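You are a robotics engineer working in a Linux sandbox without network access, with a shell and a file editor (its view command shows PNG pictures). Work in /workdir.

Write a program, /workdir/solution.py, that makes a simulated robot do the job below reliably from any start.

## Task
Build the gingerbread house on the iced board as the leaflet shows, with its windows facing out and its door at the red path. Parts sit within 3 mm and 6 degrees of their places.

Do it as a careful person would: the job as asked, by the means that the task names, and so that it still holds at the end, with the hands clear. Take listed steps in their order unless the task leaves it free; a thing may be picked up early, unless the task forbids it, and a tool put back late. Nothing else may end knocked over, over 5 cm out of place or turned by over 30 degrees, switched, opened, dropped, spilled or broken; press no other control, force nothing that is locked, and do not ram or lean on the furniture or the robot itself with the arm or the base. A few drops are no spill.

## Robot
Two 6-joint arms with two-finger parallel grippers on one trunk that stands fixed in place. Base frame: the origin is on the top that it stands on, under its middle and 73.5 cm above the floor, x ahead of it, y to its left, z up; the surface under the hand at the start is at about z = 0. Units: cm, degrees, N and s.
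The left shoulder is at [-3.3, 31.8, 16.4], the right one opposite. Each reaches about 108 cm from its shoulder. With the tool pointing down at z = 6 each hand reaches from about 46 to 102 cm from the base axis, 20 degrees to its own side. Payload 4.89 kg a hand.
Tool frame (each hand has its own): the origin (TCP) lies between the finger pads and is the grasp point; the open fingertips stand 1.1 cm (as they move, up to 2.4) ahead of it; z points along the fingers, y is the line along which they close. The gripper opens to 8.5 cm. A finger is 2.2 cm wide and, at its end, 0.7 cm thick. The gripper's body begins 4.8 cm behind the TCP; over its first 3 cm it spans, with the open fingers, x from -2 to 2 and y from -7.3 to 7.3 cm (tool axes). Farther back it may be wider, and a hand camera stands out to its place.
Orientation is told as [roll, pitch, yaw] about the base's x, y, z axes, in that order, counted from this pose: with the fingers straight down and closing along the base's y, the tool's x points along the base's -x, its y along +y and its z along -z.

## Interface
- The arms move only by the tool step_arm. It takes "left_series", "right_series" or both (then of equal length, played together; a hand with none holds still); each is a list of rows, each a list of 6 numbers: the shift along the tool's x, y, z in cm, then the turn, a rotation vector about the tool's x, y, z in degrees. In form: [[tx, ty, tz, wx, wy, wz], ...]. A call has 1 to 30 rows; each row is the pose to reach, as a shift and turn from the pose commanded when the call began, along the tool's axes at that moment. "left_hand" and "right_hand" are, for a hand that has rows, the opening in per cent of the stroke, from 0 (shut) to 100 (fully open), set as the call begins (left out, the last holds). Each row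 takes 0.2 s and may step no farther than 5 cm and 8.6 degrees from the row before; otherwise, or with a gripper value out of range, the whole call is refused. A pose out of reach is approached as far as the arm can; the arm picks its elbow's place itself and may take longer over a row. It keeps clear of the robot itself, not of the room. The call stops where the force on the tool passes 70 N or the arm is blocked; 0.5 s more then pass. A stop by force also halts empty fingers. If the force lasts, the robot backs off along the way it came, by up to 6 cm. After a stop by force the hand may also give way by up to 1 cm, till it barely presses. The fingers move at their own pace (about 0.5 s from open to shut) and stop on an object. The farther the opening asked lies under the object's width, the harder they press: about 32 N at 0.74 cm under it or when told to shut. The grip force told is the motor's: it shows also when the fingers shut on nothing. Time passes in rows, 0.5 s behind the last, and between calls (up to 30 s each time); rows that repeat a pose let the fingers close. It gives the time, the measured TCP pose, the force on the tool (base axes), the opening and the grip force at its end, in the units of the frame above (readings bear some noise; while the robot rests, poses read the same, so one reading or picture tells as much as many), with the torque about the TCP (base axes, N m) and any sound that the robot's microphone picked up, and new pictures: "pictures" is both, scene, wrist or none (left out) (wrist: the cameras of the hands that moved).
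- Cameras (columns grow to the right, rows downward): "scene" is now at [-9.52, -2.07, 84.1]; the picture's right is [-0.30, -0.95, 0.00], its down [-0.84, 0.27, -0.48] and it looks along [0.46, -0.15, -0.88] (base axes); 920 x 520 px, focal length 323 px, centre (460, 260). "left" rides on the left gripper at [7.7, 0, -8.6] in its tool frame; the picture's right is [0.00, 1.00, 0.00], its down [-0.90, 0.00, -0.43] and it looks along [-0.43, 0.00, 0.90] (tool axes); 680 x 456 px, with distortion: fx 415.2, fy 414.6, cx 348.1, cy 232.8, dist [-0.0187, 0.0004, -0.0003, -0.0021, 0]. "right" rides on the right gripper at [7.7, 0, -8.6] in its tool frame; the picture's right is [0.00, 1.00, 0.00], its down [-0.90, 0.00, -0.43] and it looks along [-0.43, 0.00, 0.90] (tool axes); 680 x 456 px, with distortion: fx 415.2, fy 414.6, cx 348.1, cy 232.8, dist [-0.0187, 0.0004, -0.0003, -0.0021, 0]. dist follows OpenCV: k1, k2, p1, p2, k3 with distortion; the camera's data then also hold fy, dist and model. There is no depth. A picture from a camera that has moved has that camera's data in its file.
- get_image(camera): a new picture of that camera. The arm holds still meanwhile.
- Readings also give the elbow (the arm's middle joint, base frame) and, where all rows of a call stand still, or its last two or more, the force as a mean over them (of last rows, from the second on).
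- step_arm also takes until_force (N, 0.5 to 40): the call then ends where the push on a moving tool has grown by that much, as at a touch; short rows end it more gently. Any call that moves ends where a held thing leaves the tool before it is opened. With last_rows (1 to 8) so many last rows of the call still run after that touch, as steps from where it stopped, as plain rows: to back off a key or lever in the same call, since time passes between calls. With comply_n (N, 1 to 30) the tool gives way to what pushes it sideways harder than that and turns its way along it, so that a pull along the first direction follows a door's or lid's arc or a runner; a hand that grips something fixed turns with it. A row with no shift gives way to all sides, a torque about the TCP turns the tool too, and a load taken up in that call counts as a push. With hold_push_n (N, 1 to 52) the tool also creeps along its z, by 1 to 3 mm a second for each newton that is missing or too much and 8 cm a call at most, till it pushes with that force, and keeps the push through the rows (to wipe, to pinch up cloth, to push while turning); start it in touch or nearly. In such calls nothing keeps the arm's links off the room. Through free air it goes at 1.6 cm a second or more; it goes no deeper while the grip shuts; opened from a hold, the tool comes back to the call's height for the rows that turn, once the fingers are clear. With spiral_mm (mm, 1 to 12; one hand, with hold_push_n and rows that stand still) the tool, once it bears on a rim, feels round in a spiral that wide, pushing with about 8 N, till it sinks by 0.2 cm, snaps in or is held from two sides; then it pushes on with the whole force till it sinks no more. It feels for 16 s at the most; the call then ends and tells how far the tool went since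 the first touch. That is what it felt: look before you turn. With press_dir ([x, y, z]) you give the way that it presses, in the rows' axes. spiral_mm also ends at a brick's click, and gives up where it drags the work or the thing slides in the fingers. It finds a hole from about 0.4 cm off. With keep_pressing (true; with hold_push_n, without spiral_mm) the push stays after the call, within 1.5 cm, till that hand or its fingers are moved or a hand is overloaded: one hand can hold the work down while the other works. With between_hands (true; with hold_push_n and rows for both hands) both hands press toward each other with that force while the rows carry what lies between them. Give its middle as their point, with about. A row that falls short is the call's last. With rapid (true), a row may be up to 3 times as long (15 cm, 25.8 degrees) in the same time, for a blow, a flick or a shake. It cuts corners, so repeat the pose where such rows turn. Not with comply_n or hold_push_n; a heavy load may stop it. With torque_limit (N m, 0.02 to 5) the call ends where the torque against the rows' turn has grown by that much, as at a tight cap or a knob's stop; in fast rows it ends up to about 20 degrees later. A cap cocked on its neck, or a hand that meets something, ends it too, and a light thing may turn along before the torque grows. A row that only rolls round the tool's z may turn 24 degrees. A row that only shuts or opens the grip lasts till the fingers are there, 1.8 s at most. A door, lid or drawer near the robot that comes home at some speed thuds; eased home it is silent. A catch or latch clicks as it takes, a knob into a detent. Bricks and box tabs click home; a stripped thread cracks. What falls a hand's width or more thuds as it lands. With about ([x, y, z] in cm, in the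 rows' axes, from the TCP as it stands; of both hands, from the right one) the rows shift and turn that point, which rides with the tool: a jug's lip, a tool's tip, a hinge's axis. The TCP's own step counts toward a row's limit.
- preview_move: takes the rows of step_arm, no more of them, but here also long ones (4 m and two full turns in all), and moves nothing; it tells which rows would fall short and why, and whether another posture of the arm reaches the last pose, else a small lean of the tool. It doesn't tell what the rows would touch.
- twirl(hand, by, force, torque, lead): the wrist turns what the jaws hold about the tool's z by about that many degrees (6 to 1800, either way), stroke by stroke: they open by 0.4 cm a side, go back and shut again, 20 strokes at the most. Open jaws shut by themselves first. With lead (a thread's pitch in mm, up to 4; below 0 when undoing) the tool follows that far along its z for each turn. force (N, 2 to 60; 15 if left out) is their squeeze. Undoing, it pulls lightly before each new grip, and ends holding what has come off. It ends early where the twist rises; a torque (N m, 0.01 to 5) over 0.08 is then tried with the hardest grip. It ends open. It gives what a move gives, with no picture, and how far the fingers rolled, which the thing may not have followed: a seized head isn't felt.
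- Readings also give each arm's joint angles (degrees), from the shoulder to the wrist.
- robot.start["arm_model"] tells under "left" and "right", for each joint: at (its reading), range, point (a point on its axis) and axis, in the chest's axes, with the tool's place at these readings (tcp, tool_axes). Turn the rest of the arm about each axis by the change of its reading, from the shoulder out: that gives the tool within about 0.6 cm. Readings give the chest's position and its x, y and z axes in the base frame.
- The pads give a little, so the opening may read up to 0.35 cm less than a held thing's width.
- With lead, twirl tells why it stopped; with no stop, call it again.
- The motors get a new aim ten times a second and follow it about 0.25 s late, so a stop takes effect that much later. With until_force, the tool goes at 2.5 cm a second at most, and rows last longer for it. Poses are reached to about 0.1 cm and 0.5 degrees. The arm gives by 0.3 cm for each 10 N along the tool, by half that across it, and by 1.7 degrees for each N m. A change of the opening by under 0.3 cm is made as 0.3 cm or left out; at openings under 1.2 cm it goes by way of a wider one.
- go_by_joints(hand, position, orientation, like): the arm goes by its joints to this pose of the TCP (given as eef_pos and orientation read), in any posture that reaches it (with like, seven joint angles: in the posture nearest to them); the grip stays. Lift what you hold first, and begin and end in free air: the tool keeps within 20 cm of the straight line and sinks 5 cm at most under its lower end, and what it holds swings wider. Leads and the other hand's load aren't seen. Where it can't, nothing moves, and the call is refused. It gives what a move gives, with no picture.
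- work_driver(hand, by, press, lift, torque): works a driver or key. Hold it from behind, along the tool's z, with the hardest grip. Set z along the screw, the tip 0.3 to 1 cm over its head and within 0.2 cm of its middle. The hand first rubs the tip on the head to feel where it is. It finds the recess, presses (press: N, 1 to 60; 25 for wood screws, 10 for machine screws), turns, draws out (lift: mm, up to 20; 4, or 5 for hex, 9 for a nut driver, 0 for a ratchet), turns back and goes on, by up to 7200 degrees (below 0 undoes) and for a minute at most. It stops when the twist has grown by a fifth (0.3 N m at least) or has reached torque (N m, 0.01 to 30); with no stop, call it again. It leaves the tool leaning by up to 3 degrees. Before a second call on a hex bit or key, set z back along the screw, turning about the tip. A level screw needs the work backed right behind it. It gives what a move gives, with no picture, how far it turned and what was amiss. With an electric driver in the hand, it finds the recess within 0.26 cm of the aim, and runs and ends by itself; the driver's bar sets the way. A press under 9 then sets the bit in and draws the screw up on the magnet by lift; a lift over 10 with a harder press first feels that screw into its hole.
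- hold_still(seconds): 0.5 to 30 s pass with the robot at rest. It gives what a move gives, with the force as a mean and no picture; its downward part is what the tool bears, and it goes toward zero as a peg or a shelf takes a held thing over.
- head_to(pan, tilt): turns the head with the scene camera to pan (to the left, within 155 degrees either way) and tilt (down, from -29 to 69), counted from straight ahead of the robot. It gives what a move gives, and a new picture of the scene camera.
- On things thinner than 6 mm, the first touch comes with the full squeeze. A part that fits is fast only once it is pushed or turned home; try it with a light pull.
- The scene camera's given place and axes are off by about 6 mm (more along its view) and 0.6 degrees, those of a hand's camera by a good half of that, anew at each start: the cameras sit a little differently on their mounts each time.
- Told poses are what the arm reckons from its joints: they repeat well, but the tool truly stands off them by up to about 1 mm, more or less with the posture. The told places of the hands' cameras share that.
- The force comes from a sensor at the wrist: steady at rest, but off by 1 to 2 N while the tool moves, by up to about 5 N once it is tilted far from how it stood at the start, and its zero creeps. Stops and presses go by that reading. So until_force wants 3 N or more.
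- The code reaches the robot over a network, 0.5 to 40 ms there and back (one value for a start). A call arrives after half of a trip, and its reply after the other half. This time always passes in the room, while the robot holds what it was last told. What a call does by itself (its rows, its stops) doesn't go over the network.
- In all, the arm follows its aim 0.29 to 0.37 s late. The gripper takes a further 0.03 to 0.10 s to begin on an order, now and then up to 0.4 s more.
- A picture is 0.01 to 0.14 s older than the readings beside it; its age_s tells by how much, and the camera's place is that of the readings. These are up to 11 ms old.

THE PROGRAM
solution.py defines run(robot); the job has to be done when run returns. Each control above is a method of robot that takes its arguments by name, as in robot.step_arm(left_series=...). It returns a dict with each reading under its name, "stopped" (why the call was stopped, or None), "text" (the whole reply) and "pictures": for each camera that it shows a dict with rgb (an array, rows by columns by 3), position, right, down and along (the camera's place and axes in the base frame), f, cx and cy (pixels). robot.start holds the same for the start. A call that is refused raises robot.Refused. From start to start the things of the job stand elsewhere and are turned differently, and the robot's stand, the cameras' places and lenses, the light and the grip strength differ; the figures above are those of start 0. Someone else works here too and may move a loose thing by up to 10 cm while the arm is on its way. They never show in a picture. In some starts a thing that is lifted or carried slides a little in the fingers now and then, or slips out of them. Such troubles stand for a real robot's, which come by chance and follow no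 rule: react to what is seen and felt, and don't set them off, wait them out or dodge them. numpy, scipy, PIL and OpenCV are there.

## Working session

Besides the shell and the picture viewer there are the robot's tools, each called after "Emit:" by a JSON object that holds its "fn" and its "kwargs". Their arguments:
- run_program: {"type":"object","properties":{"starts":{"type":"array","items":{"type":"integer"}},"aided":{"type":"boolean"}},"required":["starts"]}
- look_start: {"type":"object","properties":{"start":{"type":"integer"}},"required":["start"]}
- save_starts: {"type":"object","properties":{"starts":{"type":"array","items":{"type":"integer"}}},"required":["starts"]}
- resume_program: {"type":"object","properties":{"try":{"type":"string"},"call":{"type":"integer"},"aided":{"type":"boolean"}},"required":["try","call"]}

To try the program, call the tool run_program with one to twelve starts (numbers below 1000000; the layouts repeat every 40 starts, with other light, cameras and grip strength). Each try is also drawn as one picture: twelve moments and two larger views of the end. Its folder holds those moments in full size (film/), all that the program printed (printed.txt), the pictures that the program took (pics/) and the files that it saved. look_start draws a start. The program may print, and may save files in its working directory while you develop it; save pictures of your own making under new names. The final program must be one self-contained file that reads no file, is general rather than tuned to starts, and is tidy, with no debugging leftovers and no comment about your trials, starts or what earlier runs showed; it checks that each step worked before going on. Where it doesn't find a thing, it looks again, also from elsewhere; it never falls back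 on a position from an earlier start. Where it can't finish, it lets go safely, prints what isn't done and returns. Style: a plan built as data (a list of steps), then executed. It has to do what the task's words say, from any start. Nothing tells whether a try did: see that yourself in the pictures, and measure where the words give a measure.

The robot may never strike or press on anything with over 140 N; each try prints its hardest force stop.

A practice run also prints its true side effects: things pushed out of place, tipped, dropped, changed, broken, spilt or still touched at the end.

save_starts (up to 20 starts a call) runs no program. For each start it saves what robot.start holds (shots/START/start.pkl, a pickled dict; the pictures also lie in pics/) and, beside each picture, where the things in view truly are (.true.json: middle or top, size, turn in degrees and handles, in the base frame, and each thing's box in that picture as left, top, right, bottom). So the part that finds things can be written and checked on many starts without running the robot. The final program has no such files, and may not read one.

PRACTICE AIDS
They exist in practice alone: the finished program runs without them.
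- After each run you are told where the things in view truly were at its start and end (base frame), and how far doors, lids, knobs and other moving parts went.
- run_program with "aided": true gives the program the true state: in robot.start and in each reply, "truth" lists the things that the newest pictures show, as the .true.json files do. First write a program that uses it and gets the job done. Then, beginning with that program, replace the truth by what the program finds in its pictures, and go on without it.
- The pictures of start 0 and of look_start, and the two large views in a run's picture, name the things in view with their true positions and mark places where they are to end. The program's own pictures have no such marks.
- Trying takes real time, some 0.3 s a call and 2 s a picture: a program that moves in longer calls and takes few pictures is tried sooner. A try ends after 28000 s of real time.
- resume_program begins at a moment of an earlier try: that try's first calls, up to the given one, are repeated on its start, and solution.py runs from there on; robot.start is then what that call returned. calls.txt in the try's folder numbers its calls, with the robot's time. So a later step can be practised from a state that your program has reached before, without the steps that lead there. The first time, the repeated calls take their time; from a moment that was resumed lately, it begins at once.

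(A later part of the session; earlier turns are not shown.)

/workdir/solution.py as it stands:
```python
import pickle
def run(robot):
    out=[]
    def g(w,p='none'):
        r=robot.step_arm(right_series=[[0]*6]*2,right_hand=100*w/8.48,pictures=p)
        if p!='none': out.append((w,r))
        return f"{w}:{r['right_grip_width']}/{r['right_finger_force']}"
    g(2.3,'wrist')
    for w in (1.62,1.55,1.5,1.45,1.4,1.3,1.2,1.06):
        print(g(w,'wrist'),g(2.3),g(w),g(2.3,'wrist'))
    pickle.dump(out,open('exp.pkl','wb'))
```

```bash
cd /workdir; cat src/d_motion.py src/e_plan.py
```

```text
# ------------------------------------------------------- arms and free space

JOINT_LIMITS = np.array([[-170, -95, 14, -66, 12, -175], [170, 112, 164, 273, 168, 175]])
PARKED = {"left": (0, -15, 90, 75, 90, 0), "right": (-160, -10, 90, 80, 90, 0)}
STROKE = 8.48
MAST = np.vstack([np.linspace((0, 0, 10, 2.2), (-16, 0, 80, 2.2), 30), np.linspace((-10, 0, 9, 3), (5.5, 0, 9, 3), 7),
                  [(0, 0, 0, 5.8), (0, 0, 4, 5.3)]])
GRIPPER_BODY = np.array([(0, y, -7, 2.1) for y in (-2.2, 0, 2.2)] + [(0, 0, -12.5, 4.3), (0, 0, -17, 4.6)]
                        + [(-4.1, y, z, 1.8) for y in (-0.7, 0.7) for z in (-9.6, -11.3)]
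                        + [(5.2, 0, -11.5, 1), (7.9, 0, -10, 2)])


def hand_balls(width):
    """Balls (x, y, z, radius) in the tool's frame that hold the gripper and its camera."""
    tip, pad = fingertip(width), width / 2
    top = [np.interp(width, [0, 2.1, 4.2, 8.5], values) for values in ([5.8, 6.15, 6.4, 6.5], [-6.35, -6.95, -7.5, -8.9])]
    finger = [(x, pad + 0.35, tip - back, 0.37) for x in (-0.74, 0.74) for back in (0.37, 1.2, 2.4)]
    finger += [(0, pad + 0.7, tip - back, 0.7) for back in (1.2, 2.4, 3.6)]
    finger += [(x, *knuckle, 0.65) for x in (-1.2, 0, 1.2) for knuckle in np.linspace((pad + 2.75, tip - 5), top, 6)]
    return np.vstack([finger, np.multiply(finger, [1, -1, 1, 1]), GRIPPER_BODY])


def load_balls(shape, place):
    """Balls in the tool's frame over a held thing."""
    points = [apply(place @ frame, list(product(*(np.linspace(a, b, int((b - a) / 3) + 2) for a, b in zip(low, high)))))
              for low, high, frame in shape.blocks]
    return np.c_[np.vstack(points), np.full(sum(map(len, points)), 0.1)]


def carried(tools, balls):
    """Balls of the tool's frame in the base frame, for each pose of the tool."""
    places = balls[:, :3] @ tools[:, :3, :3].transpose(0, 2, 1) + tools[:, None, :3, 3]
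    return np.concatenate([places, np.broadcast_to(balls[:, 3:], (*places.shape[:2], 1))], 2)


def ball_gap(balls, others):
    """For each pose, the least gap between two sets of balls."""
    first, second = balls[..., :3], np.swapaxes(others[..., :3], -1, -2)
    squares = (first ** 2).sum(-1)[..., None] - 2 * first @ second + (second ** 2).sum(-2)[..., None, :]
    return (np.sqrt(np.abs(squares)) - balls[..., 3:] - others[..., None, :, 3]).min((1, 2))


def block_gap(balls, blocks):
    """For each pose, the least gap between balls and any of the blocks; the table may be grazed."""
    gap = 4 * (balls[..., 2] - balls[..., 3]).min(1)
    for low, high, frame in blocks:
        points = apply(inverse(frame), balls[..., :3])
        out = np.maximum(low - points, points - high)
        distance = np.sqrt((np.maximum(out, 0) ** 2).sum(2)) + np.minimum(out.max(2), 0)
        gap = np.minimum(gap, (distance - balls[..., 3]).min(1))
    return gap


def span(change):
    """How large a change of the joint angles is; the outer joints count for less."""
    return np.abs(change * np.array([1, 1, 1, 0.6, 0.5, 0.3])).max(-1)


class Linkage:
    """One arm's geometry, with the elbow up."""

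    def __init__(self, side):
        self.sign = 1 if side == "right" else -1
        self.shoulder = np.array([6, -42 * self.sign, 16.39])

    def chain(self, joints):
        """For rows of joint angles: the tool's poses, the sideways axis, the elbow and the wrist's joints."""
        swing, lift, bend, nod, lean, roll = np.radians(np.atleast_2d(joints)).T[..., None]
        ahead = np.cos(swing) * X + self.sign * np.sin(swing) * Y
        aside = self.sign * np.cross(Z, ahead)
        pitch = lift + bend - nod
        out = ahead * np.cos(pitch) - Z * np.sin(pitch)
        tool_z = aside * np.cos(lean) - (Z * np.cos(pitch) + ahead * np.sin(pitch)) * np.sin(lean)
        tool_x = -out * np.cos(roll) - self.sign * np.cross(tool_z, out) * np.sin(roll)
        elbow = self.shoulder + 42.5 * (ahead * np.sin(lift) + Z * np.cos(lift))
        first = elbow + 39.2 * (ahead * np.sin(lift + bend) + Z * np.cos(lift + bend))
        second = first + 13.4 * aside
        third = second + 10 * out
        tools = np.tile(np.eye(4), (len(out), 1, 1))
        tools[:, :3] = np.stack([tool_x, np.cross(tool_z, tool_x), tool_z, third + 24.2 * tool_z], 2)
        return tools, aside, elbow, first, second, third

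    def joints(self, tools):
        """The joint angles for poses of the tool; not a number where a pose is out of reach."""
        tools = np.reshape(tools, (-1, 4, 4))
        tool_x, tool_z = tools[:, :3, 0], tools[:, :3, 2]
        wrist = tools[:, :3, 3] - 24.2 * tool_z - self.shoulder
        with np.errstate(invalid="ignore"):
            swing = self.sign * np.arctan2(wrist[:, 1], wrist[:, 0]) - np.arcsin(13.4 / np.hypot(*wrist.T[:2]))
            swing = (swing + np.pi) % (2 * np.pi) - np.pi
            ahead = np.cos(swing)[:, None] * X + self.sign * np.sin(swing)[:, None] * Y
            lean = np.arccos(np.clip(self.sign * (np.cross(Z, ahead) * tool_z).sum(1), -1, 1))
            pitch = np.arctan2(-(tool_z * ahead).sum(1), -tool_z[:, 2])
            out = ahead * np.cos(pitch)[:, None] - Z * np.sin(pitch)[:, None]
            far, high = ((wrist - 10 * out) * ahead).sum(1), (wrist - 10 * out)[:, 2]
            bend = np.arccos((far ** 2 + high ** 2 - 42.5 ** 2 - 39.2 ** 2) / (2 * 42.5 * 39.2))
            lift = np.arctan2(far, high) - np.arctan2(39.2 * np.sin(bend), 42.5 + 39.2 * np.cos(bend))
            roll = np.arctan2(-self.sign * (np.cross(tool_z, out) * tool_x).sum(1), -(out * tool_x).sum(1))
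        return np.degrees([swing, lift, bend, lift + bend - pitch, lean, roll]).T

    def balls(self, joints):
        """The tool's poses, and balls over the arm: base and upper arm, forearm, wrist."""
        tools, aside, elbow, first, second, third = self.chain(joints)

        def limb(start, end, radius, count):
            places = np.linspace(start, end, count, axis=1)
            return np.concatenate([places, np.full((*places.shape[:2], 1), radius)], 2)

        shoulder = np.broadcast_to(self.shoulder, elbow.shape)
        upper = [limb(shoulder - 14 * Z, shoulder + Z, 6.8, 4), limb(shoulder + 5 * aside, shoulder + 15 * aside, 6.5, 3),
                 limb(shoulder + 13.8 * aside, elbow + 13.8 * aside, 5.5, 10), limb(elbow + 15 * aside, elbow, 6.3, 4)]
        wrist = [limb(first - aside, second, 4.4, 5), limb(second, third, 4.4, 3),
                 limb(third - tools[:, :3, 2], third + 4 * tools[:, :3, 2], 4.4, 2)]
        return tools, np.hstack(upper), limb(elbow + 0.7 * aside, first + 0.7 * aside, 4.4, 10), np.hstack(wrist)


class Space:
    """Tells how freely one arm stands among blocks and the rest of the robot."""

    def __init__(self, linkage, blocks, rest):
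        self.linkage, self.blocks, self.rest = linkage, blocks, rest

    def gap(self, joints, width, load=None):
        """For each row of joint angles, the room left round the hand; links and joints keep a reserve."""
        joints = np.atleast_2d(joints)
        gaps = np.minimum(joints - JOINT_LIMITS[0], JOINT_LIMITS[1] - joints).min(1) / 3 - 0.7
        gaps[np.isnan(gaps)] = -99
        good = gaps > 0
        if good.any():
            tools, upper, fore, wrist = self.linkage.balls(joints[good])
            hand = carried(tools, hand_balls(width) if load is None else np.vstack([hand_balls(width), load]))
            links = np.hstack([upper[:, 10:], fore, wrist])
            gaps[good] = np.min([gaps[good], block_gap(hand, self.blocks), block_gap(links, self.blocks) - 1,
                                 ball_gap(np.hstack([upper[:, 5:], fore, wrist, hand]), self.rest) - 1.4,
                                 ball_gap(np.hstack([wrist, hand]), upper[:, :15]) - 2.3,
                                 ball_gap(hand, fore) - 2.3], axis=0)
        return gaps

    def route(self, start, goal, width, load=None):
        """Joint angles to pass on a free way: straight, over things or round them; None if there is none."""
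        ends = np.array([start, goal])
        room = self.gap(ends, width, load)

        def passable(first, last):
            """The way has to keep well clear, less so just at its ends."""
            joints = np.linspace(first, last, int(span(last - first) / 1.2) + 2)
            wanted = np.minimum((room + 0.1 * span(joints[:, None] - ends)).min(1) - 0.15, 1.8)
            return all((self.gap(joints[some], width, load) >= wanted[some]).all()
                       for some in (slice(None, None, 7), slice(None)))

        if passable(start, goal):
            return [start, goal]
        tools, chance = self.linkage.chain(ends)[0], np.random.default_rng(0)
        for height in tools[:, 2, 3].min() + np.array([3, 6, 10, 15, 22, 30, 38]):
            way = [start, *self.linkage.joints([shift(z=max(height - tool[2, 3], 0)) @ tool for tool in tools]), goal]
            if not np.isnan(way).any() and all(passable(*leg) for leg in zip(way, way[1:])):
                return way
        trees = [[[start]], [[goal]]]           # ways that grow from both ends till they meet
        for index in range(300):
            own, opposite = trees[index % 2], trees[1 - index % 2]
            way = own[chance.integers(len(own)) * (index % 6 > 1)]
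            new = way[-1] + chance.uniform(5, 30) * chance.normal([0, -0.5, 0, -0.3, 0, 0], 0.7)
            if passable(way[-1], new):
                own.append(way + [new])
                for rest in sorted(opposite, key=lambda rest: span(rest[-1] - new))[:3]:
                    if passable(new, rest[-1]):
                        return (own[-1] + rest[::-1])[::1 - 2 * (index % 2)]
        return None


class Arm:
    """Moves one arm and takes its camera's pictures."""

    def __init__(self, link, side):
        self.link, self.side, self.linkage = link, side, Linkage(side)
        self.latest = Picture(link.robot.start["pictures"][side])
        self.mount = inverse(self.tool) @ self.latest.camera
        self.calibrated = False
        self.table = (0, None)              # the most table that a picture has shown, and its tone

    def reading(self, name):
        return np.array(self.link.state[f"{self.side}_{name}"], float)

    @property
    def tool(self):
        turned = Rotation.from_euler("xyz", self.reading("orientation"), degrees=True)
        return pose(self.reading("eef_pos"), turned.as_matrix() @ DOWN)

    pose = tool                             # as the holder of a part

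    @property
    def joints(self):
        return self.linkage.joints(self.tool)[0]

    @property
    def width(self):
        return float(self.reading("grip_width"))

    def body(self, joints):
        tools, *links = self.linkage.balls(joints)
        return np.hstack([*links, carried(tools, hand_balls(self.width))])[0]

    def cover(self):
        """The arm as it hides things from the other hand's camera."""
        balls = np.vstack([self.linkage.balls(self.joints)[3][0], carried(self.tool[None], GRIPPER_BODY)[0]])
        return [(finger_solids(self.width), self.tool), ([Ball(None, ball[3], ball[:3]) for ball in balls], np.eye(4))]

    def follow(self, poses, width=None, look=False, **options):
        """Plays poses of the tool, one a row; tells whether it got through them."""
        poses = list(poses) + [poses[-1]] * (2 if look else 0)
        if width is not None:
            options[f"{self.side}_hand"] = float(np.clip(100 * width / STROKE, 0, 100))
        while poses:
            back, rows = inverse(self.tool), []
            while poses and len(rows) < 30 and (not rows or np.linalg.norm(rows[-1][3:]) < 140):
                rows.append(to_row(back @ poses.pop(0)).tolist())
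            options["pictures"] = "wrist" if look and not poses else "none"
            reply = self.link.call("step_arm", **{f"{self.side}_series": rows}, **options)
            if reply["stopped"] or "out of reach" in reply["text"]:
                return False
        return True

    def line(self, goal, step=4.0, start=None):
        start = self.tool if start is None else start
        row = to_row(inverse(start) @ goal)
        count = int(max(np.linalg.norm(row[:3]) / step, np.linalg.norm(row[3:]) / min(7, 4 * step))) + 1
        return [start @ from_row(row * (i + 1) / count) for i in range(count)]

    def sweep(self, stations, step=4.2):
        """Poses of the tool as the joints go evenly from station to station."""
        poses = []
        for first, last in zip(stations, stations[1:]):
            tools = self.linkage.chain(np.linspace(first, last, 40))[0]
            steps = np.array([apart(a, b) for a, b in zip(tools, tools[1:])]) / [step, 1.7 * step]
            effort = np.r_[0, np.maximum(steps.max(1), np.abs(last - first).max() / 39 / 9 + 1e-9).cumsum()]
            shares = np.interp(np.linspace(0, effort[-1], int(effort[-1]) + 2)[1:], effort, np.linspace(0, 1, 40))
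            poses += list(self.linkage.chain(first + np.r_[shares, 1][:, None] * (last - first))[0])
        return poses

    def grip(self, width, look=False):
        self.follow([self.tool] * 2, width, look)

    def holds(self, kind):
        return self.reading("finger_force") >= 0.4 * kind.hold

    def back_off(self, distance):
        self.follow(self.line(self.tool @ shift(z=-distance), 1.5), look=True)

    def picture(self):
        """What the hand's camera shows now."""
        if self.side not in self.link.state["pictures"]:
            self.link.call("step_arm", **{f"{self.side}_series": [[0.0] * 6] * 2}, pictures="wrist")
        self.latest = Picture(self.link.state["pictures"][self.side])
        self.table = max((self.latest.table, self.latest.tint), self.table, key=lambda seen: seen[0])
        self.latest.tint = self.table[1]
        return self.view_from(self.tool)

    def view_from(self, tool):
        """The latest picture as if it were taken with the tool there."""
        picture = copy(self.latest)
        picture.tool, picture.camera, picture.cover = tool, tool @ self.mount, [(finger_solids(self.width), tool)]
        return picture


class Link:
    """The robot and its latest reply."""

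    def __init__(self, robot):
        self.robot, self.state = robot, robot.start

    def call(self, control, **arguments):
        try:
            self.state = getattr(self.robot, control)(**arguments)
        except self.robot.Refused as refusal:
            raise Setback(f"the robot refused a move: {refusal}")
        return self.state


# ------------------------------------------------------------------ the plan

PINCH = 1.35                        # how far ahead of the TCP the pads take a part


@dataclass(eq=False)
class Kind:
    """How one kind of part is held."""
    name: str
    shape: Shape
    grasps: list                    # (cost, the tool's pose in the part's frame)
    thickness: float                # between the fingers
    squeezes: tuple                 # how far under that the fingers are sent, the gentlest first
    hold: float                     # the grip force that is enough
    rest: np.ndarray = None         # how it lies on the table, if it comes loose
    flat: bool = True               # the pads square it up

    @property
    def play(self):
        """In which of the tool's three shifts and three turns it can sit askew between the pads."""
        return np.array([1, 0, 1, not self.flat, 1, not self.flat], float)


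@dataclass
class Step:
    name: str
    kind: Kind
    seats: list                     # poses on the board, any of which will do
    depth: float                    # how far it slides in, along its own z


def grasps(pinches, yaws, tilts, floor=-9.0):
    """Ways to pinch a part, with the fingertips above the floor; upright ones and early pinches cost least."""
    ways = []
    for (rank, pinch), yaw, tilt in product(enumerate(pinches), yaws, tilts):
        lowest = 1.1 * (np.cos(np.radians(tilt)) + abs(np.sin(np.radians(tilt))))
        place = shift(*pinch[:2], max(pinch[2], floor + lowest))
        ways.append((0.4 * rank + abs(tilt - tilts[0]) / 15,
                     place @ turn(Z, yaw) @ pose(axes=DOWN) @ turn(Y, tilt) @ shift(z=-PINCH)))
    return ways


def plate_kind(name, shape, pinches):
    return Kind(name, shape, grasps(pinches, (0, 180), TILTS), 0.6, (0.35, 0.6), 6)


def turns(place, step):
    return [place @ turn(Z, yaw) for yaw in range(0, 360, step)]


TILTS = (0, 15, -15, 30, -30, 45, -45)
WALLS = plate_kind("wall", WALL, [(0, 0, 4.9), (0, 0, 5.5), (2, 0, 4.9), (-2, 0, 4.9)])
BACKS = plate_kind("window gable", WINDOW_GABLE, [(0, 0, 7.2), (0, 0, 7.9)])
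FRONTS = plate_kind("door gable", DOOR_GABLE, [(0, 0, 6.8), (0, 0, 7.6), (0, 0, 8.4)])
TREES = plate_kind("tree", TREE, [(0, 0, 3.8), (0, 0, 4.6)])
ROOFS = Kind("roof", ROOF, grasps([(KNOB, 0, 1.85)], range(0, 360, 15), TILTS[:5], 0.75), 1.56, (0.5, 0.8), 10,
             shift(), flat=False)
WAFERS = Kind("wafer", WAFER, grasps([(0, y, 1.35) for y in (0, 1.5, -1.5)], (90, -90), TILTS, 0.25), 2.2,
              (0.08, 0.1, 0.12, 0.14, 0.16, 0.18), 1.2, shift())
CHIMNEYS = Kind("chimney", CHIMNEY, grasps([(0, 0, 1.95)], range(0, 360, 90), TILTS), 2.0, (0.24, 0.28, 0.32), 4,
                shift())
LYING = shift(z=1.1) @ turn(X, 95)
LOLLIPOPS = Kind("lollipop", LOLLIPOP,
                 [(cost, inverse(LYING) @ grasp) for cost, grasp in
                  grasps([(0, 0, 1.7)], [-90], (50, 60, 40, 30))
                  + grasps([(0, 0, 1.7)], (-120, -90, -60, 60, 90, 120), TILTS[:5])],
                 2.2, (0.6, 0.9), 10, LYING, flat=False)

GROUND = shift(z=FLOOR)
PLAN = [
    Step("left wall", WALLS, [GROUND @ shift(x=-3.6) @ turn(Z, -90)], 0.7),
    Step("right wall", WALLS, [GROUND @ shift(x=3.6) @ turn(Z, 90)], 0.7),
    Step("window gable", BACKS, [GROUND @ shift(y=4) @ turn(Z, 180)], 6.0),
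    Step("door gable", FRONTS, [GROUND @ shift(y=-4)], 6.0),
    Step("left roof", ROOFS, [GROUND @ slope_frame(-1) @ shift(x=-KNOB)], 1.0),
    Step("right roof", ROOFS, [GROUND @ slope_frame(1) @ shift(x=-KNOB)], 1.0),
    Step("ridge wafer", WAFERS, turns(GROUND @ shift(z=9.55), 180), 2.75),
    Step("chimney", CHIMNEYS, [GROUND @ shift(0, 4, 11.05)], 1.25),
    Step("left tree", TREES, turns(GROUND @ shift(-9, -4.5), 180), 0.7),
    Step("right tree", TREES, turns(GROUND @ shift(9, 3), 180), 0.7),
    Step("lollipop", LOLLIPOPS, turns(GROUND @ shift(8.5, -5.8, STICK), 15), 0.7),
]

# What the racks hold, and where.
SLOTS = {
    PLATE_RACK: [(kind, shift(0, y, 0.4)) for kind, y in zip((WALLS, WALLS, FRONTS, BACKS), (-9, -3, 3, 9))],
    TREE_RACK: [(TREES, shift(x, 0, 0.4)) for x in (0, -6.8)],
}
SLOT_DEPTH = 1.2

# Where the arms do not go before the bench has been seen.
UNSEEN_ROOM = [((-200, 52.5, 0), (200, 99, 200)), ((62, -200, 0), (99, 200, 200)),
               ((10, -200, 0), (62, 200, 15)), ((34, -200, 0), (62, 200, 28))]

# The bench as counted from the plate rack: the room's walls, the other set and its leaflet, and the kit's area.
KEEP_OUT = [((-200, -150, 0), (-86, 60, 200)), ((-200, 37, 0), (200, 60, 200)),
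            ((-86, -22, 0), (-15, 37, 14.5)), ((-86, 13, 0), (-20, 37, 28))]
UNSEEN_LEAFLET = ((-20, 8, 0), (70, 37, 28))
KIT_AREA = ((-12, -42), (62, 34))
```

```bash
cd /workdir; cat src/f_site.py src/g_scout.py
```

```text
# ------------------------------------------------------------------ the site

@dataclass(eq=False)
class Thing:
    shape: Shape
    place: np.ndarray               # its pose, counted from its holder's if it has one
    holder: object = None           # a rack, the board or an arm
    kind: Kind = None
    depth: float = 0.0              # how far it sticks in its holder
    home: tuple = None              # the holder, place and depth that it was taken from
    done: bool = False

    @property
    def pose(self):
        return self.place if self.holder is None else self.holder.pose @ self.place

    @property
    def middle(self):
        return apply(self.pose, corners(self.shape)).mean(0)

    @property
    def way_out(self):
        return self.pose[:3, 2] if self.depth else Z

    def around(self, reach):
        return Region(pose(self.middle), (-reach, -reach), (reach, reach))

    def put(self, place, holder):
        self.place, self.holder = place if holder is None else inverse(holder.pose) @ place, holder

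    def offset(self, place):
        """How far its middle lies from where this pose would have it, and by what angle it is turned."""
        return np.linalg.norm(apply(place @ inverse(self.pose), self.middle) - self.middle), apart(self.pose, place)[1]


class Site:
    """What is known of the things on the table."""

    def __init__(self):
        self.things, self.bench = [], None

    def all(self, shape):
        return [thing for thing in self.things if thing.shape is shape]

    def on(self, holder):
        return [thing for thing in self.things if thing.holder is holder]

    def whole(self, thing):
        return loaded(thing.shape, [(part.shape, part.place) for part in self.on(thing)])

    def scene(self, but=None):
        return [(thing.shape.solids, thing.pose) for thing in self.things
                if but is None or but not in (thing, thing.holder)]

    def blocks(self, but=None):
        """The room that the other things take, with a reserve round those that may have been moved."""
        blocks = []
        for thing in self.things:
            if thing is not but:
                loose = thing.holder is None and thing.kind is not None
                reserve = np.array([2.5, 1, 1]) if thing.shape is LEAFLET else 0.2 * loose
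                blocks += [(low - reserve, high + reserve, thing.pose @ frame)
                           for low, high, frame in thing.shape.blocks]
        return blocks

    def keep_out(self):
        if self.bench is None:
            return [(np.array(low), np.array(high), np.eye(4)) for low, high in UNSEEN_ROOM]
        boxes = KEEP_OUT if self.all(LEAFLET) else KEEP_OUT + [UNSEEN_LEAFLET]
        return [(np.array(low), np.array(high), self.bench) for low, high in boxes]

    def area(self):
        return Region(self.bench, *KIT_AREA)

    def rests(self, shape):
        """The poses, at the origin, in which a thing may stand or lie on the table."""
        if shape is LEAFLET:
            return [turn(Z, heading(self.bench))]
        rest = next((step.kind.rest for step in PLAN if step.kind.shape is shape), np.eye(4))
        return [turn(Z, yaw) @ rest for yaw in np.arange(0, shape.period, 20)]

    def missing(self):
        """The shapes still to be found, the large ones first."""
        wanted = [PLATE_RACK, BOARD, LEAFLET, TREE_RACK]
        wanted += [step.kind.shape for step in PLAN if step.kind.rest is not None]
        for thing in self.things:
            if thing.shape in wanted:
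                wanted.remove(thing.shape)
        return wanted

    def spot(self, picture, shape, region):
        """The likeliest thing of this shape that is not yet known, and how well the picture bears it out."""
        whole = loaded(shape, [(kind.shape, slot) for kind, slot in SLOTS.get(shape, [])])
        place, mark = identify(picture, whole, self.rests(shape), region, self.scene())
        return Thing(shape, place, kind=next((step.kind for step in PLAN if step.kind.shape is shape), None)), mark

    def add(self, thing):
        self.things += [thing] + [Thing(kind.shape, slot, thing, kind, SLOT_DEPTH)
                                  for kind, slot in SLOTS.get(thing.shape, [])]

    def measure(self, pictures, thing, doubt, slack):
        """The thing's pose as the pictures show it near where it should be, else None."""
        whole, others = self.whole(thing), self.scene(thing)
        place, fit = fit_pose(whole, pictures, thing.pose, doubt, slack, others)
        return place if fit.share > 0.42 else None

    def refind(self, picture, thing):
        """Follows a thing on the table to where the picture shows it; tells whether it does."""
        tilt = 6 if thing.shape is LOLLIPOP else 0.2
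        place = self.measure([picture], thing, (0.4, 0.4, 0.06, tilt, tilt, 3), 0.5)
        if place is None:
            place, mark = identify(picture, self.whole(thing), self.rests(thing.shape), thing.around(13), self.scene(thing))
            if mark < 0.38:
                return False
        thing.place = place
        return True


# -------------------------------------------------------- getting about, looking

class Scout:
    """Moves the arms about the site, one at a time, and finds what is on it."""

    def __init__(self, robot):
        self.link, self.site = Link(robot), Site()
        self.arms = [Arm(self.link, side) for side in ("left", "right")]

    @property
    def board(self):
        return self.site.all(BOARD)[0]

    def other(self, arm):
        return self.arms[arm is self.arms[0]]

    def load(self, arm):
        return next(iter(self.site.on(arm)), None)

    def space(self, arm, but=None, parked=True):
        """The arm's room, with the other arm parked or where it is."""
        other = self.other(arm)
        body = other.body(PARKED[other.side] if parked else other.joints) + [0, 0, 0, 1]
        body[:7, 3] += 1.5                  # the robot itself keeps well off its bases
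        return Space(arm.linkage, self.site.keep_out() + self.site.blocks(but), np.vstack([MAST, body]))

    def drive(self, arm, joints, width=None, look=False):
        part = self.load(arm)
        load = None if part is None else load_balls(part.shape, part.place)
        way = self.space(arm, part, parked=False).route(arm.joints, joints, max(arm.width, width or 0), load)
        if way is None:
            raise Setback(f"found no free way for the {arm.side} arm")
        if not arm.follow(arm.sweep(way), width, look):
            raise Setback(f"the {arm.side} arm was stopped on its way")

    def park(self, arm):
        if np.abs(arm.joints - PARKED[arm.side]).max() > 3:
            self.drive(arm, np.array(PARKED[arm.side], float))

    def travel(self, arm, tool, width=None):
        """Brings the tool there, with the other arm out of the way, and takes a picture."""
        self.park(self.other(arm))
        self.drive(arm, arm.linkage.joints(tool)[0], width, look=True)
        return arm.picture()

    def effort(self, arm, joints):
        """About how long it takes to get there, in tens of seconds."""
        other = self.other(arm)
        return (span(joints - arm.joints) + span(other.joints - PARKED[other.side])) / 200

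    def views(self, arm, spots, distance, tilts=(0, -20, 20), space=None):
        """(effort, tool) for the free poses from which the arm's camera has one of the spots in its middle."""
        aim = pose(-apply(arm.mount, distance * Z))
        tools = np.array([pose(spot) @ turn(Z, yaw) @ pose(axes=DOWN) @ turn(Y, tilt) @ aim
                          for spot, yaw, tilt in product(spots, range(0, 360, 30), tilts)])
        joints = arm.linkage.joints(tools)
        free = (space or self.space(arm)).gap(joints, STROKE) > 2
        return list(zip(self.effort(arm, joints[free]), tools[free]))

    def sees(self, arm, tool, points, but=None):
        """Which of the points the camera would show, past the things and the robot."""
        camera, other = tool @ arm.mount, self.other(arm)
        ahead = apply(inverse(camera), points)
        seen = (np.abs(ahead[:, 0]) < 0.7 * ahead[:, 2]) & (np.abs(ahead[:, 1] / ahead[:, 2] + 0.15) < 0.3)
        if seen.any():
            sight = np.linspace(points[seen], np.broadcast_to(camera[:3, 3], points[seen].shape), 12, axis=1)[:, 1:-3]
            sight = np.concatenate([sight, np.zeros((*sight.shape[:2], 1))], 2)
            limbs = [limb[0] for limb in arm.linkage.balls(arm.linkage.joints(tool))[1:3]]
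            robot = np.vstack([MAST, other.body(PARKED[other.side]), *limbs])
            seen[seen] = (ball_gap(sight, robot) > 1) & (block_gap(sight, self.site.blocks(but)) > 0)
        return seen

    def look_at(self, thing, distance, tilts=(0, -20, 20)):
        """A picture of the thing from the handiest place that shows it, else None."""
        spot = apply(thing.pose, [thing.shape.spot])
        for farther in (1, 1.3, 1.7):
            options = [(effort, arm, tool) for arm in self.arms
                       for effort, tool in self.views(arm, spot, farther * distance, tilts)]
            for _, arm, tool in sorted(options, key=lambda option: option[0]):
                if self.sees(arm, tool, spot + 2 * Z, thing)[0]:
                    return self.travel(arm, tool, STROKE)
        return None

    def confirm(self, thing, distance, tilts=(0, -20, 20)):
        """Takes a better look at what may be a thing; gives it with its new mark."""
        picture = self.look_at(thing, distance, tilts)
        return (thing, 0.0) if picture is None else self.site.spot(picture, thing.shape, thing.around(14))

    def relocate(self, thing):
        """Looks from farther off for a thing that is not where it was; failing that it counts as missing."""
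        picture = self.look_at(thing, 34)
        if picture is None or not self.site.refind(picture, thing):
            if not self.site.on(thing):
                self.site.things.remove(thing)
            raise Setback("something is not where it was")

    def scout(self, region, count=9):
        """Pictures of the region, each of what has been seen least so far."""
        cells = region.grid(4, 1.0)
        worth = np.ones(len(cells))
        for _ in range(count):
            options = [(effort, arm, tool) for arm in self.arms
                       for effort, tool in self.views(arm, region.grid(12), 42)]
            options = options[::len(options) // 150 + 1]
            if not options:
                return
            seen = [self.sees(arm, tool, cells) for _, arm, tool in options]
            best = np.argmax([worth[shown].sum() / (2 + option[0]) for shown, option in zip(seen, options)])
            worth[seen[best]] *= 0.1
            yield self.travel(*options[best][1:], STROKE)

    def find_bench(self):
        """Clears the head's view and finds the plate rack, from which the bench is laid out."""
        for arm in self.arms:
            arm.follow(arm.line(shift(z=max(0, 42 - arm.tool[2, 3])) @ arm.tool))
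        for arm in self.arms:
            self.park(arm)
        ahead = Region(np.eye(4), (10, -70), (62, 45))
        overviews = (Picture(self.link.call("head_to", pan=pan, tilt=tilt)["pictures"]["scene"])
                     for pan, tilt in ((-25, 58), (10, 50), (-55, 50)))
        for picture in chain(overviews, self.scout(ahead)):
            rack, mark = self.site.spot(picture, PLATE_RACK, ahead)
            if mark > 0.3:
                self.site.bench = rack.pose
                rack, mark = self.confirm(rack, 40, (0, -20))
            self.site.bench = None
            if mark > 0.38:
                self.site.bench = pose(rack.pose[:3, 3] * [1, 1, 0]) @ turn(Z, heading(rack.pose))
                return self.site.add(rack)
        raise Setback("found no rack with the walls and gables")

    def take_stock(self):
        """Looks over the kit's area till everything is found."""
        pictures = self.scout(self.site.area())
        while self.site.missing():
            picture = next(pictures, None)
            if picture is None:
                raise Setback("did not find all of the kit")
            for shape in self.site.missing():
                thing, mark = self.site.spot(picture, shape, self.site.area())
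                if 0.2 < mark < 0.45 and BOARD not in self.site.missing():
                    thing, mark = self.confirm(thing, *((48, (-20, -35)) if shape is LEAFLET else (26,)))
                    mark += 0.07
                if mark >= 0.45:
                    self.site.add(thing)

    def calibrate(self, arm):
        """Finds how the camera truly sits on the hand, from varied views of the board or the plate rack."""
        for thing in (self.board, self.site.all(PLATE_RACK)[0]):
            spots = apply(thing.pose, np.c_[rectangle(4.5, 3.5), np.full(4, 2)])
            options = [tool for _, tool in sorted(self.views(arm, spots, 24), key=lambda view: view[0])]
            if len(options) >= 12:
                break
        else:
            return
        tools = options[:1]
        while len(tools) < 6:
            tools.append(max(options, key=lambda tool: min(np.dot(apart(tool, old), [4, 1]) for old in tools)))
        tools.sort(key=lambda tool: arm.linkage.joints(tool)[0, 5] * np.sign(-arm.joints[5]))
        pictures = [self.travel(arm, tool, STROKE) for tool in tools]
        flat = pose(thing.pose[:3, 3] * [1, 1, 0]) @ turn(Z, heading(thing.pose))
        fit = fit_views(self.site.whole(thing), pictures,
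                        lambda row: [(flat @ from_row(row[:6]), each.tool @ arm.mount @ from_row(row[6:]))
                                     for each in pictures],
                        (1, 1, 0.06, 0.1, 0.1, 3, 0.4, 0.4, 0.4, 0.5, 0.5, 0.5), 1.2, self.site.scene(thing))
        if fit.share < 0.5:
            self.relocate(thing)
            raise Setback("the views of the board disagree")
        thing.place, arm.mount = flat @ from_row(fit.values[:6]), arm.mount @ from_row(fit.values[6:])
        arm.calibrated = True

    def prepare(self):
        """Makes sure that the bench and the kit are known and that the cameras are calibrated."""
        if self.site.bench is None:
            self.find_bench()
        self.take_stock()
        for arm in sorted(self.arms, key=lambda arm: self.effort(arm, arm.joints)):
            if not arm.calibrated:
                self.calibrate(arm)
```

```bash
cd /workdir; cat src/h_builder.py; cat dev/tail.py; cat dev/mk.sh dev/tr.sh
```

```text
# ------------------------------------------------------------------ building

BACK_OFF = 7.5                      # from a grasp to where the hand looks at it
HOVER = 1.5                         # from a seat's mouth to where the part waits over it
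NUDGES = [(0, 0), (0, 0), (0.12, 0), (-0.12, 0), (0, 0.12), (0, -0.12), (0.25, 0), (-0.25, 0), (0, 0.25), (0, -0.25)]


@dataclass
class Move:
    """One way to carry a part to a new place."""
    cost: float
    arm: Arm
    part: Thing
    grasp: np.ndarray
    goal: np.ndarray


class Planner(Scout):
    """Chooses the arm, the grasp and the place for each move."""

    def costs(self, arm, part, place, depth):
        """For each grasp, how tight it is to take or leave the part there, stuck in that deep."""
        kind, space, way = part.kind, self.space(arm, part), place[:3, 2] if depth else Z
        tools = place @ np.array([grasp for _, grasp in kind.grasps])
        gaps, home = np.full(len(tools), 9.0), arm.linkage.joints(tools)
        stations = [(tools @ shift(z=-back), kind.thickness + 2) for back in np.linspace(0, BACK_OFF, 4)]
        stations += [(pose(out * way) @ tools, kind.thickness) for out in np.linspace(1, depth + 2, 3)]
        for poses, width in stations:
            good = gaps > 0
            if good.any():
                joints = arm.linkage.joints(poses)
                gaps[good] = np.minimum(gaps[good], space.gap(joints[good], width))
                gaps[~(np.abs(joints - home).max(1) < 40)] = -1
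        stretch = np.nan_to_num(np.maximum(0, 45 - home[:, 2]) / 15)
        return np.where(gaps > 0, 3 * np.maximum(0, 1 - gaps) + stretch, np.inf)

    def best_move(self, part, start, goals, depth, arms):
        """The cheapest way to take the part from one pose to any of the goals, else None."""
        moves = []
        for arm in arms:
            taking = self.costs(arm, part, start, part.depth) + [cost for cost, _ in part.kind.grasps]
            for goal in goals if np.isfinite(taking).any() else ():
                costs = taking + self.costs(arm, part, goal, depth)
                for index in np.flatnonzero(np.isfinite(costs)):
                    grasp = part.kind.grasps[index][1]
                    first, last = arm.linkage.joints([start @ grasp, goal @ grasp])
                    effort = self.effort(arm, first) + np.abs(last - first).max() / 200
                    moves.append(Move(costs[index] + effort, arm, part, grasp, goal))
        return min(moves, key=lambda move: move.cost, default=None)

    def free_places(self, part, near):
        """Poses in which the part could lie on a clear spot of the table, the nearest first."""
        spots = Region(self.site.bench, (-8, -36), (52, 10)).grid(3)
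        points = np.c_[spots, np.zeros(len(spots))][:, None]
        reach = np.linalg.norm(corners(part.shape), axis=1).max()
        blocks = [(low - 9 * Z, high + 9 * Z, frame) for low, high, frame in self.space(self.arms[0], part).blocks]
        robot = np.vstack([self.space(arm).rest for arm in self.arms])
        spots = spots[(block_gap(points + [0, 0, 8, 0], blocks) > reach + 2) & (ball_gap(points, robot) > reach + 6)]
        return [pose(spot) @ turn(Z, yaw) @ part.kind.rest
                for spot in spots[np.argsort(np.linalg.norm(spots - near, axis=1))][:60:2] for yaw in range(0, 360, 45)]

    def choose(self, step):
        """The next move toward this step: into the seat, or else to a spot from which that can be done."""
        parts = [part for part in self.site.all(step.kind.shape) if not part.done]
        parts = [part for part in parts if part.holder is self.board] or parts
        seats = [self.board.pose @ seat for seat in step.seats]
        sure = [arm for arm in self.arms if arm.calibrated]
        moves = [self.best_move(part, part.pose, seats, step.depth, sure) for part in parts]
        if any(moves):
            return min(filter(None, moves), key=lambda move: move.cost), True
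        for part in parts if step.kind.rest is not None else ():
            for place in self.free_places(part, (part.middle + self.board.middle) / 2):
                move = self.best_move(part, part.pose, [place], 0, self.arms)
                if move and self.best_move(part, place, seats, step.depth, sure):
                    return move, False
        raise Setback(f"found no way to reach the {step.kind.name}")

    def lookout(self, arm, part, goal):
        """A pose from which the free hand's camera shows how the held part sits in the fingers, else None."""
        watcher, tool = self.other(arm), goal @ inverse(part.place)
        stations = arm.linkage.joints([arm.tool, tool, tool @ shift(z=-BACK_OFF)])
        space = self.space(watcher)
        space.rest = np.vstack([MAST, *map(arm.body, stations)])
        others, options = self.site.scene(part) + arm.cover(), []
        for distance in (24, 32, 42):
            for effort, view in self.views(watcher, [part.middle], distance, (-15, -30, -45), space):
                picture = watcher.view_from(view)
                facing = abs(picture.camera[:3, 2] @ arm.tool[:3, 1])
                if facing > 0.35 * (part.kind.thickness < 1):
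                    count = len(borders(picture, part.shape, part.pose, others)[0])
                    options += [(count * (0.3 + facing) / (2 + effort), view)] * (count >= 10)
        for _, view in sorted(options, key=lambda option: -option[0])[:12:3]:
            if space.route(watcher.joints, watcher.linkage.joints(view)[0], STROKE) is not None:
                return view
        return None


class Builder(Planner):
    """Takes parts and sets them in."""

    def sight(self, picture, part):
        """Brings the part's pose up to date; gives how far that changed it."""
        before = part.pose
        if part.holder is not None:
            self.site.refind(picture, part.holder)
            place = self.site.measure([picture], part, (0.15, 0.05, 0.02, 0.4, 0.1, 0.4), 0.25)
            if place is not None:
                part.put(place, part.holder)
        elif not self.site.refind(picture, part):
            self.relocate(part)
            return np.inf, np.inf
        if part.shape is LOLLIPOP and part.holder is None:      # it looks alike all round its stick
            stick = part.pose[:3, 2]
            level = unit(np.cross(Z, stick))
            part.place = pose(part.pose[:3, 3], np.c_[level, np.cross(stick, level), stick])
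        return apart(before, part.pose)

    def take(self, move):
        """Closes in on the part, looking again at each stage, grips it and lifts it; False if it has moved."""
        arm, part, kind = move.arm, move.part, move.part.kind
        picture = self.travel(arm, part.pose @ move.grasp @ shift(z=-BACK_OFF), kind.thickness + 2)
        for back, leeway, pace in ((3.6, 1.5, 2.0), (0, 0.3, 0.4), (0, 0.4, 0.2)):
            if (np.array(self.sight(picture, part)) > (leeway, 10)).any():
                return False
            last = pace < 0.3
            way = arm.line(part.pose @ move.grasp @ shift(z=-back), pace)
            if not arm.follow(way, look=not last, **({} if back else {"until_force": 4})):
                arm.back_off(5)
                raise Setback(f"the hand touched something on its way to the {kind.name}")
            picture = None if last else arm.picture()
        for squeeze in kind.squeezes:
            arm.grip(max(kind.thickness + 0.4, 1.3))
            arm.grip(kind.thickness - squeeze)
            if arm.reading("finger_force") >= kind.hold:
                break
        else:
            self.let_go(arm, kind)
            raise Setback(f"the fingers found no hold on the {kind.name}")
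        off = to_row(inverse(arm.tool) @ part.pose @ move.grasp) * kind.play
        lifted = pose((part.depth + 2) * part.way_out) @ arm.tool
        part.home = (part.holder, part.place, part.depth)
        part.place, part.holder = from_row(off) @ inverse(move.grasp), arm
        arm.follow(arm.line(lifted, 0.6), look=True)
        self.gauge(arm, part)
        return True

    def gauge(self, arm, part, watcher=None, least=0.3):
        """Checks that the part is still held, and follows any slide in the fingers that is larger than the least."""
        kind, pinch = part.kind, arm.tool @ shift(z=PINCH)
        if not arm.holds(kind):
            raise Setback(f"the {kind.name} slipped out of the fingers")
        pictures = [arm.picture()] if watcher is None else [self.watch(watcher), arm.picture()]
        doubt, thinned = np.maximum(kind.play * [0.3, 0, 0.4, 3, 5, 3], 0.06), 0.12 / kind.thickness * (kind.hold > 5)
        row, share = fit_held(part.shape, pictures, part.pose, pinch, doubt, thinned, self.site.scene(part))
        change = pinch @ from_row(row * kind.play) @ inverse(pinch)
        points = apply(part.pose, corners(part.shape))
        least = 0.7 if part.shape is TREE and watcher is None else least    # edge-on, it shows next to nothing
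        if share > 0.45 and np.linalg.norm(apply(change, points) - points, axis=1).max() > least:
            part.put(change @ part.pose, arm)

    def watch(self, watcher):
        """The free hand's picture, its camera's place set right by the board."""
        picture = watcher.picture()
        picture.cover = picture.cover + self.other(watcher).cover()
        seen = self.site.measure([picture], self.board, (0.15, 0.15, 0.12, 0.15, 0.15, 0.3), 0.3)
        if seen is not None:
            picture.camera = self.board.pose @ inverse(seen) @ picture.camera
        return picture

    def let_go(self, arm, kind):
        arm.grip(kind.thickness + 1.4)
        arm.back_off(BACK_OFF)

    def lower(self, arm, part, goal, way, heights):
        """Lowers the part through these heights over the goal, up to a touch; gives the height that is left."""
        poses = [pose(height * way) @ goal @ inverse(part.place) for height in heights]
        arm.follow(poses, until_force=3.5 if part.kind.hold < 5 else 6)
        return (part.pose[:3, 3] - goal[:3, 3]) @ way

    def lay_down(self, arm, part, goal):
        self.travel(arm, shift(z=2) @ goal @ inverse(part.place))
        self.gauge(arm, part)
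        self.lower(arm, part, goal, Z, np.r_[1.6, 1.2, 0.8, np.arange(0.5, 0, -0.08)])
        part.put(goal, None)
        part.depth = 0
        self.let_go(arm, part.kind)

    def hover(self, arm, part, holder, seat, depth):
        """Brings the part over its seat, in two stages and with a look at each."""
        for height in (depth + HOVER + 3, depth + HOVER):
            before = holder.pose
            picture = self.travel(arm, holder.pose @ seat @ shift(z=height) @ inverse(part.place))
            self.gauge(arm, part)
            if not self.site.refind(picture, holder) and height == depth + HOVER:
                raise Setback(f"the {part.kind.name}'s seat is out of sight")
        if apart(before, holder.pose)[0] > 0.8:
            raise Setback(f"the {part.kind.name}'s seat has moved")

    def seat(self, arm, part, holder, seat, depth):
        """Sets the held part into its seat on the board or in a rack and lets go; gives a picture of it."""
        self.hover(arm, part, holder, seat, depth)
        goal, watcher = holder.pose @ seat, self.other(arm)
        lookout = self.lookout(arm, part, goal)
        if lookout is None:
            watcher = None
        else:
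            self.drive(watcher, watcher.linkage.joints(lookout)[0], STROKE, look=True)
        height, heights = depth + HOVER, creep(depth)
        for attempt, nudge in enumerate(NUDGES):
            self.gauge(arm, part, watcher, 0.3 if watcher is None else 0.0 if attempt else 0.2)
            aim = goal @ shift(*nudge)
            arm.follow(arm.line(aim @ shift(z=height) @ inverse(part.place), 0.3))
            left = self.lower(arm, part, aim, goal[:3, 2], heights[heights < height])
            if left < 0.2 and arm.holds(part.kind):
                break
            height = min(left + 0.45, depth + HOVER)
            arm.follow(arm.line(aim @ shift(z=height) @ inverse(part.place), 0.2))
        else:
            arm.follow(arm.line(goal @ shift(z=depth + HOVER) @ inverse(part.place), 0.3))
            raise Setback(f"the {part.kind.name} does not go in")
        part.put(goal, holder)
        part.depth = depth
        self.let_go(arm, part.kind)
        own = [arm.picture()]
        return own if watcher is None else own + [self.watch(watcher)]

    def sits(self, part, pictures):
        """Whether the pictures show the part in its seat; if they show it beside that, it is noted there."""
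        doubt = (0.2, 0.2, 0.25, 3, 3, 3)
        place = self.site.measure(pictures, part, doubt, 0.5)
        for distance in (22, 30) if place is None else ():
            picture = self.look_at(part, distance, (-20, -35))
            if picture is not None and self.site.refind(picture, part.holder):
                place = self.site.measure([picture], part, np.multiply(doubt, 2), 1.0)
            if place is not None:
                break
        if place is None:
            self.site.things.remove(part)
            raise Setback(f"the {part.kind.name} is not on the board")
        if (np.array(part.offset(place)) < (0.3, 6)).all():
            return True
        part.put(place, part.holder)
        return False

    def clear_hands(self):
        """Puts back what the hands hold; what has slipped out counts as missing."""
        for arm in self.arms:
            part = self.load(arm)
            if part is None:
                continue
            if not arm.holds(part.kind):
                self.site.things.remove(part)
            elif part.kind.rest is None:
                self.seat(arm, part, *part.home)
            else:
                joints = [(arm.linkage.joints(place @ inverse(part.place)), place)
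                          for place in self.free_places(part, part.middle)]
                space = self.space(arm, part)
                places = [place for angles, place in joints if space.gap(angles, part.kind.thickness + 2)[0] > 0.3]
                if not places:
                    raise Setback(f"found no place for the {part.kind.name}")
                self.lay_down(arm, part, min(places[:24], key=lambda place: apart(place, part.pose)[1]))

    def do(self, step):
        """Works at one step of the plan till it is seen to be done."""
        for _ in range(8):
            try:
                self.clear_hands()
                self.prepare()
                move, final = self.choose(step)
                seat = inverse(self.board.pose) @ move.goal
                if not self.take(move):
                    continue
                if not final:
                    self.lay_down(move.arm, move.part, move.goal)
                elif self.sits(move.part, self.seat(move.arm, move.part, self.board, seat, step.depth)):
                    move.part.done = True
                    return
            except Setback as setback:
                print(f"{step.name}: {setback}")
        raise Setback(f"gave up on the {step.name}")

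    def withdraw(self):
        """Empties the hands and moves them clear."""
        for action in [self.clear_hands] + [partial(self.park, arm) for arm in self.arms]:
            try:
                action()
            except Setback as setback:
                print(f"While withdrawing: {setback}.")


def creep(depth):
    """Heights by which to lower a part into a seat that deep: slowly at the seat's mouth and near its floor."""
    heights = [depth + HOVER]
    while heights[-1] > 0:
        slow = abs(heights[-1] - depth) < 0.45 or heights[-1] < 1.1
        heights.append(max(heights[-1] - (0.07 if slow else 0.2), 0))
    return np.array(heights)


def run(robot):
    builder, undone = Builder(robot), list(PLAN)
    try:
        while undone:
            builder.do(undone[0])
            undone.pop(0)
    except Setback as setback:
        print(f"Stopped: {setback}. Not done: {', '.join(step.name for step in undone)}.")
    builder.withdraw()


# ---- dev logging
import pickle, time, traceback, io
np.set_printoptions(precision=2, suppress=True, linewidth=200)
LOG, TXT, CALLS, B = [], [], [0], []
NAME = {WALL: 'gingerbread wall', BOARD: 'iced stone board', DOOR_GABLE: 'door gable', WINDOW_GABLE: 'window gable', ROOF: 'gingerbread roof',
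        WAFER: 'pink ridge wafer', CHIMNEY: 'red chimney', TREE: 'biscuit tree', LOLLIPOP: 'orange lollipop', LEAFLET: 'gingerbread leaflet',
        PLATE_RACK: 'plate rack', TREE_RACK: 'tree rack'}
STACK = []
def note(*a, loud=False):
    s = f"[{CALLS[0]} {B[0].link.state['clock']:.0f}s] " + ' '.join(str(x) for x in a); TXT.append('  ' * len(STACK) + s)
    if loud: print(s)
def brief(x):
    if isinstance(x, np.ndarray) and x.shape == (4, 4): return f"<{x[0,3]:.2f},{x[1,3]:.2f},{x[2,3]:.2f} h{heading(x):.1f} t{np.degrees(np.arccos(np.clip(abs(x[2,2]),0,1))):.1f}>"
    if isinstance(x, Thing): return NAME[x.shape]
    if isinstance(x, Shape): return NAME.get(x, 'whole')
    if isinstance(x, Arm): return x.side
    if isinstance(x, (Kind, Step)): return x.name
    if isinstance(x, Move): return f"Move({x.cost:.2f} {x.arm.side} {brief(x.part)} {brief(x.part.pose)} grasp{brief(x.grasp)} to{brief(x.goal)})"
    if isinstance(x, Fit): return f"Fit({x.values} share {x.share:.2f} n{x.count})"
    if isinstance(x, (Picture, Region)): return ''
    if isinstance(x, (tuple, list)): return '(' + ' '.join(brief(y) for y in x) + ')' if len(x) < 7 else '..'
    if isinstance(x, np.ndarray) and x.size > 8: return '..'
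    if isinstance(x, float): return f'{x:.2f}'
    return str(x)
def trace(owner, name, head=True, nargs=9):
    g = globals(); f = g[name] if owner is None else getattr(owner, name)
    def w(*a, **k):
        args = ' '.join(brief(x) for x in a[0 if owner is None else 1:][:nargs]); t = time.process_time()
        if head: note(name, args)
        STACK.append(name)
        try: r = f(*a, **k)
        except Setback as e:
            STACK.pop()
            if not getattr(e, 'told', 0): e.told = 1; note('SETBACK in', name, e)
            raise
        STACK.pop()
        if r is not None or not head: note(name, '' if head else args, '->', brief(r), f'cpu{time.process_time()-t:.1f}' if time.process_time() - t > 1 else '')
        return r
    g.__setitem__(name, w) if owner is None else setattr(owner, name, w)
for n in ('find_bench', 'calibrate', 'look_at', 'relocate'): trace(Scout, n)
for n in [k for k in vars(Builder) if callable(getattr(Builder, k)) and k not in ('lower', 'watch')]: trace(Builder, n)
trace(Builder, 'lower', False); trace(Planner, 'choose', False); trace(Planner, 'lookout', False, 0)
trace(None, 'identify', False, 2); trace(None, 'fit_held', False, 0); trace(None, 'fit_views', False, 1); trace(Site, 'measure', False, 2)
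_fv = fit_views; _raw = _fv.__closure__[[c for c in _fv.__code__.co_freevars].index('f')].cell_contents
def fit_views(*a, **k): return (_raw if STACK and STACK[-1] in ('identify', 'fit_held', 'seek') else _fv)(*a, **k)
_call = Link.call
def call(self, control, **k):
    r = _call(self, control, **k); CALLS[0] += 1; b = B[0]
    side = 'left' if 'left_series' in k else 'right' if 'right_series' in k else None
    if side and (r['stopped'] or 'out of reach' in r['text'] or 'until_force' in k or side + '_hand' in k and len(k[side + '_series']) <= 2):
        note('  .', side, 'w', r[side + '_grip_width'], 'f', r[side + '_finger_force'], 'F', r[side + '_contact_force'], 'z', r[side + '_eef_pos'][2], (r['stopped'] or '')[:70], 'OUT OF REACH' if 'out of reach' in r['text'] else '')
    for line in r['text'].split('\n'):
        if 'sound' in line.lower() or 'heard' in line.lower(): note('  SOUND', line[:100])
    st = {n: v for n, v in r.items() if n != 'pictures'}
    LOG.append(dict(call=CALLS[0], stack=list(STACK), side=side, args={n: v for n, v in k.items() if 'series' not in n}, state=st,
                    pics={c: {n: (v if n != 'rgb' else cv2.imencode('.png', np.asarray(v))[1]) for n, v in p.items()} for c, p in r['pictures'].items()},
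                    mounts={a.side: a.mount for a in b.arms}, tints={a.side: a.table[1] for a in b.arms}, bench=b.site.bench,
                    things=[(NAME[t.shape], t.pose, t.holder.side if isinstance(t.holder, Arm) else NAME[t.holder.shape] if t.holder else None) for t in b.site.things]))
    if r.get('truth') and side:
        T = r['truth']['things'] if isinstance(r['truth'], dict) else r['truth']
        for part in b.site.on([a for a in b.arms if a.side == side][0]):
            c = corners(part.shape); mid = apply(part.pose, (c.min(0) + c.max(0)) / 2)
            near = [t for t in T if t['name'] == NAME[part.shape]]
            if near:
                t = min(near, key=lambda t: np.linalg.norm(t['centre'] - mid))
                note('  TRUE held off (tool)', (t['centre'] - mid) @ part.holder.tool[:3, :3], 'yaw', t['yaw'], 'tilt', t['tilt'], 'vs', brief(part.pose))
    return r
Link.call = call
_init = Scout.__init__
def init(self, robot): B[:] = [self]; _init(self, robot)
Scout.__init__ = init
_run = run
def run(robot):
    try: _run(robot)
    except Exception as e: print(traceback.format_exc()[-500:] if not isinstance(e, Setback) else '')
    finally:
        print('calls', CALLS[0], 'clock', B[0].link.state['clock'], 'cpu', round(time.process_time()))
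        open('trace.txt', 'w').write('\n'.join(TXT)); pickle.dump(LOG, open('log.pkl', 'wb'))
#!/bin/sh
cd /workdir; cat src/*.py "$@" > solution.py && python -c "import solution" && wc -l solution.py
#!/bin/sh
# trace without the routine lines
grep -v -E "sight  ->|look_at|\] gauge|\] hover|clear_hands|\] take  ->|\] take Move|measure \(\) plate rack|\] sight  [a-z]|identify .*None|\] let_go|f 0\.[01] F|seat  ->" runs/$1/trace.txt | sed -e 's/^ *//' -e 's/fit_views whole -> //' -e 's/gingerbread //g' -e 's/measure () //' -e 's/TRUE held off (tool)/TRUE/' -e 's/stopped in row.*force on.*/touch/' -e 's/iced stone //' -e 's/  */ /g' | cut -c1-${2:-150}
```

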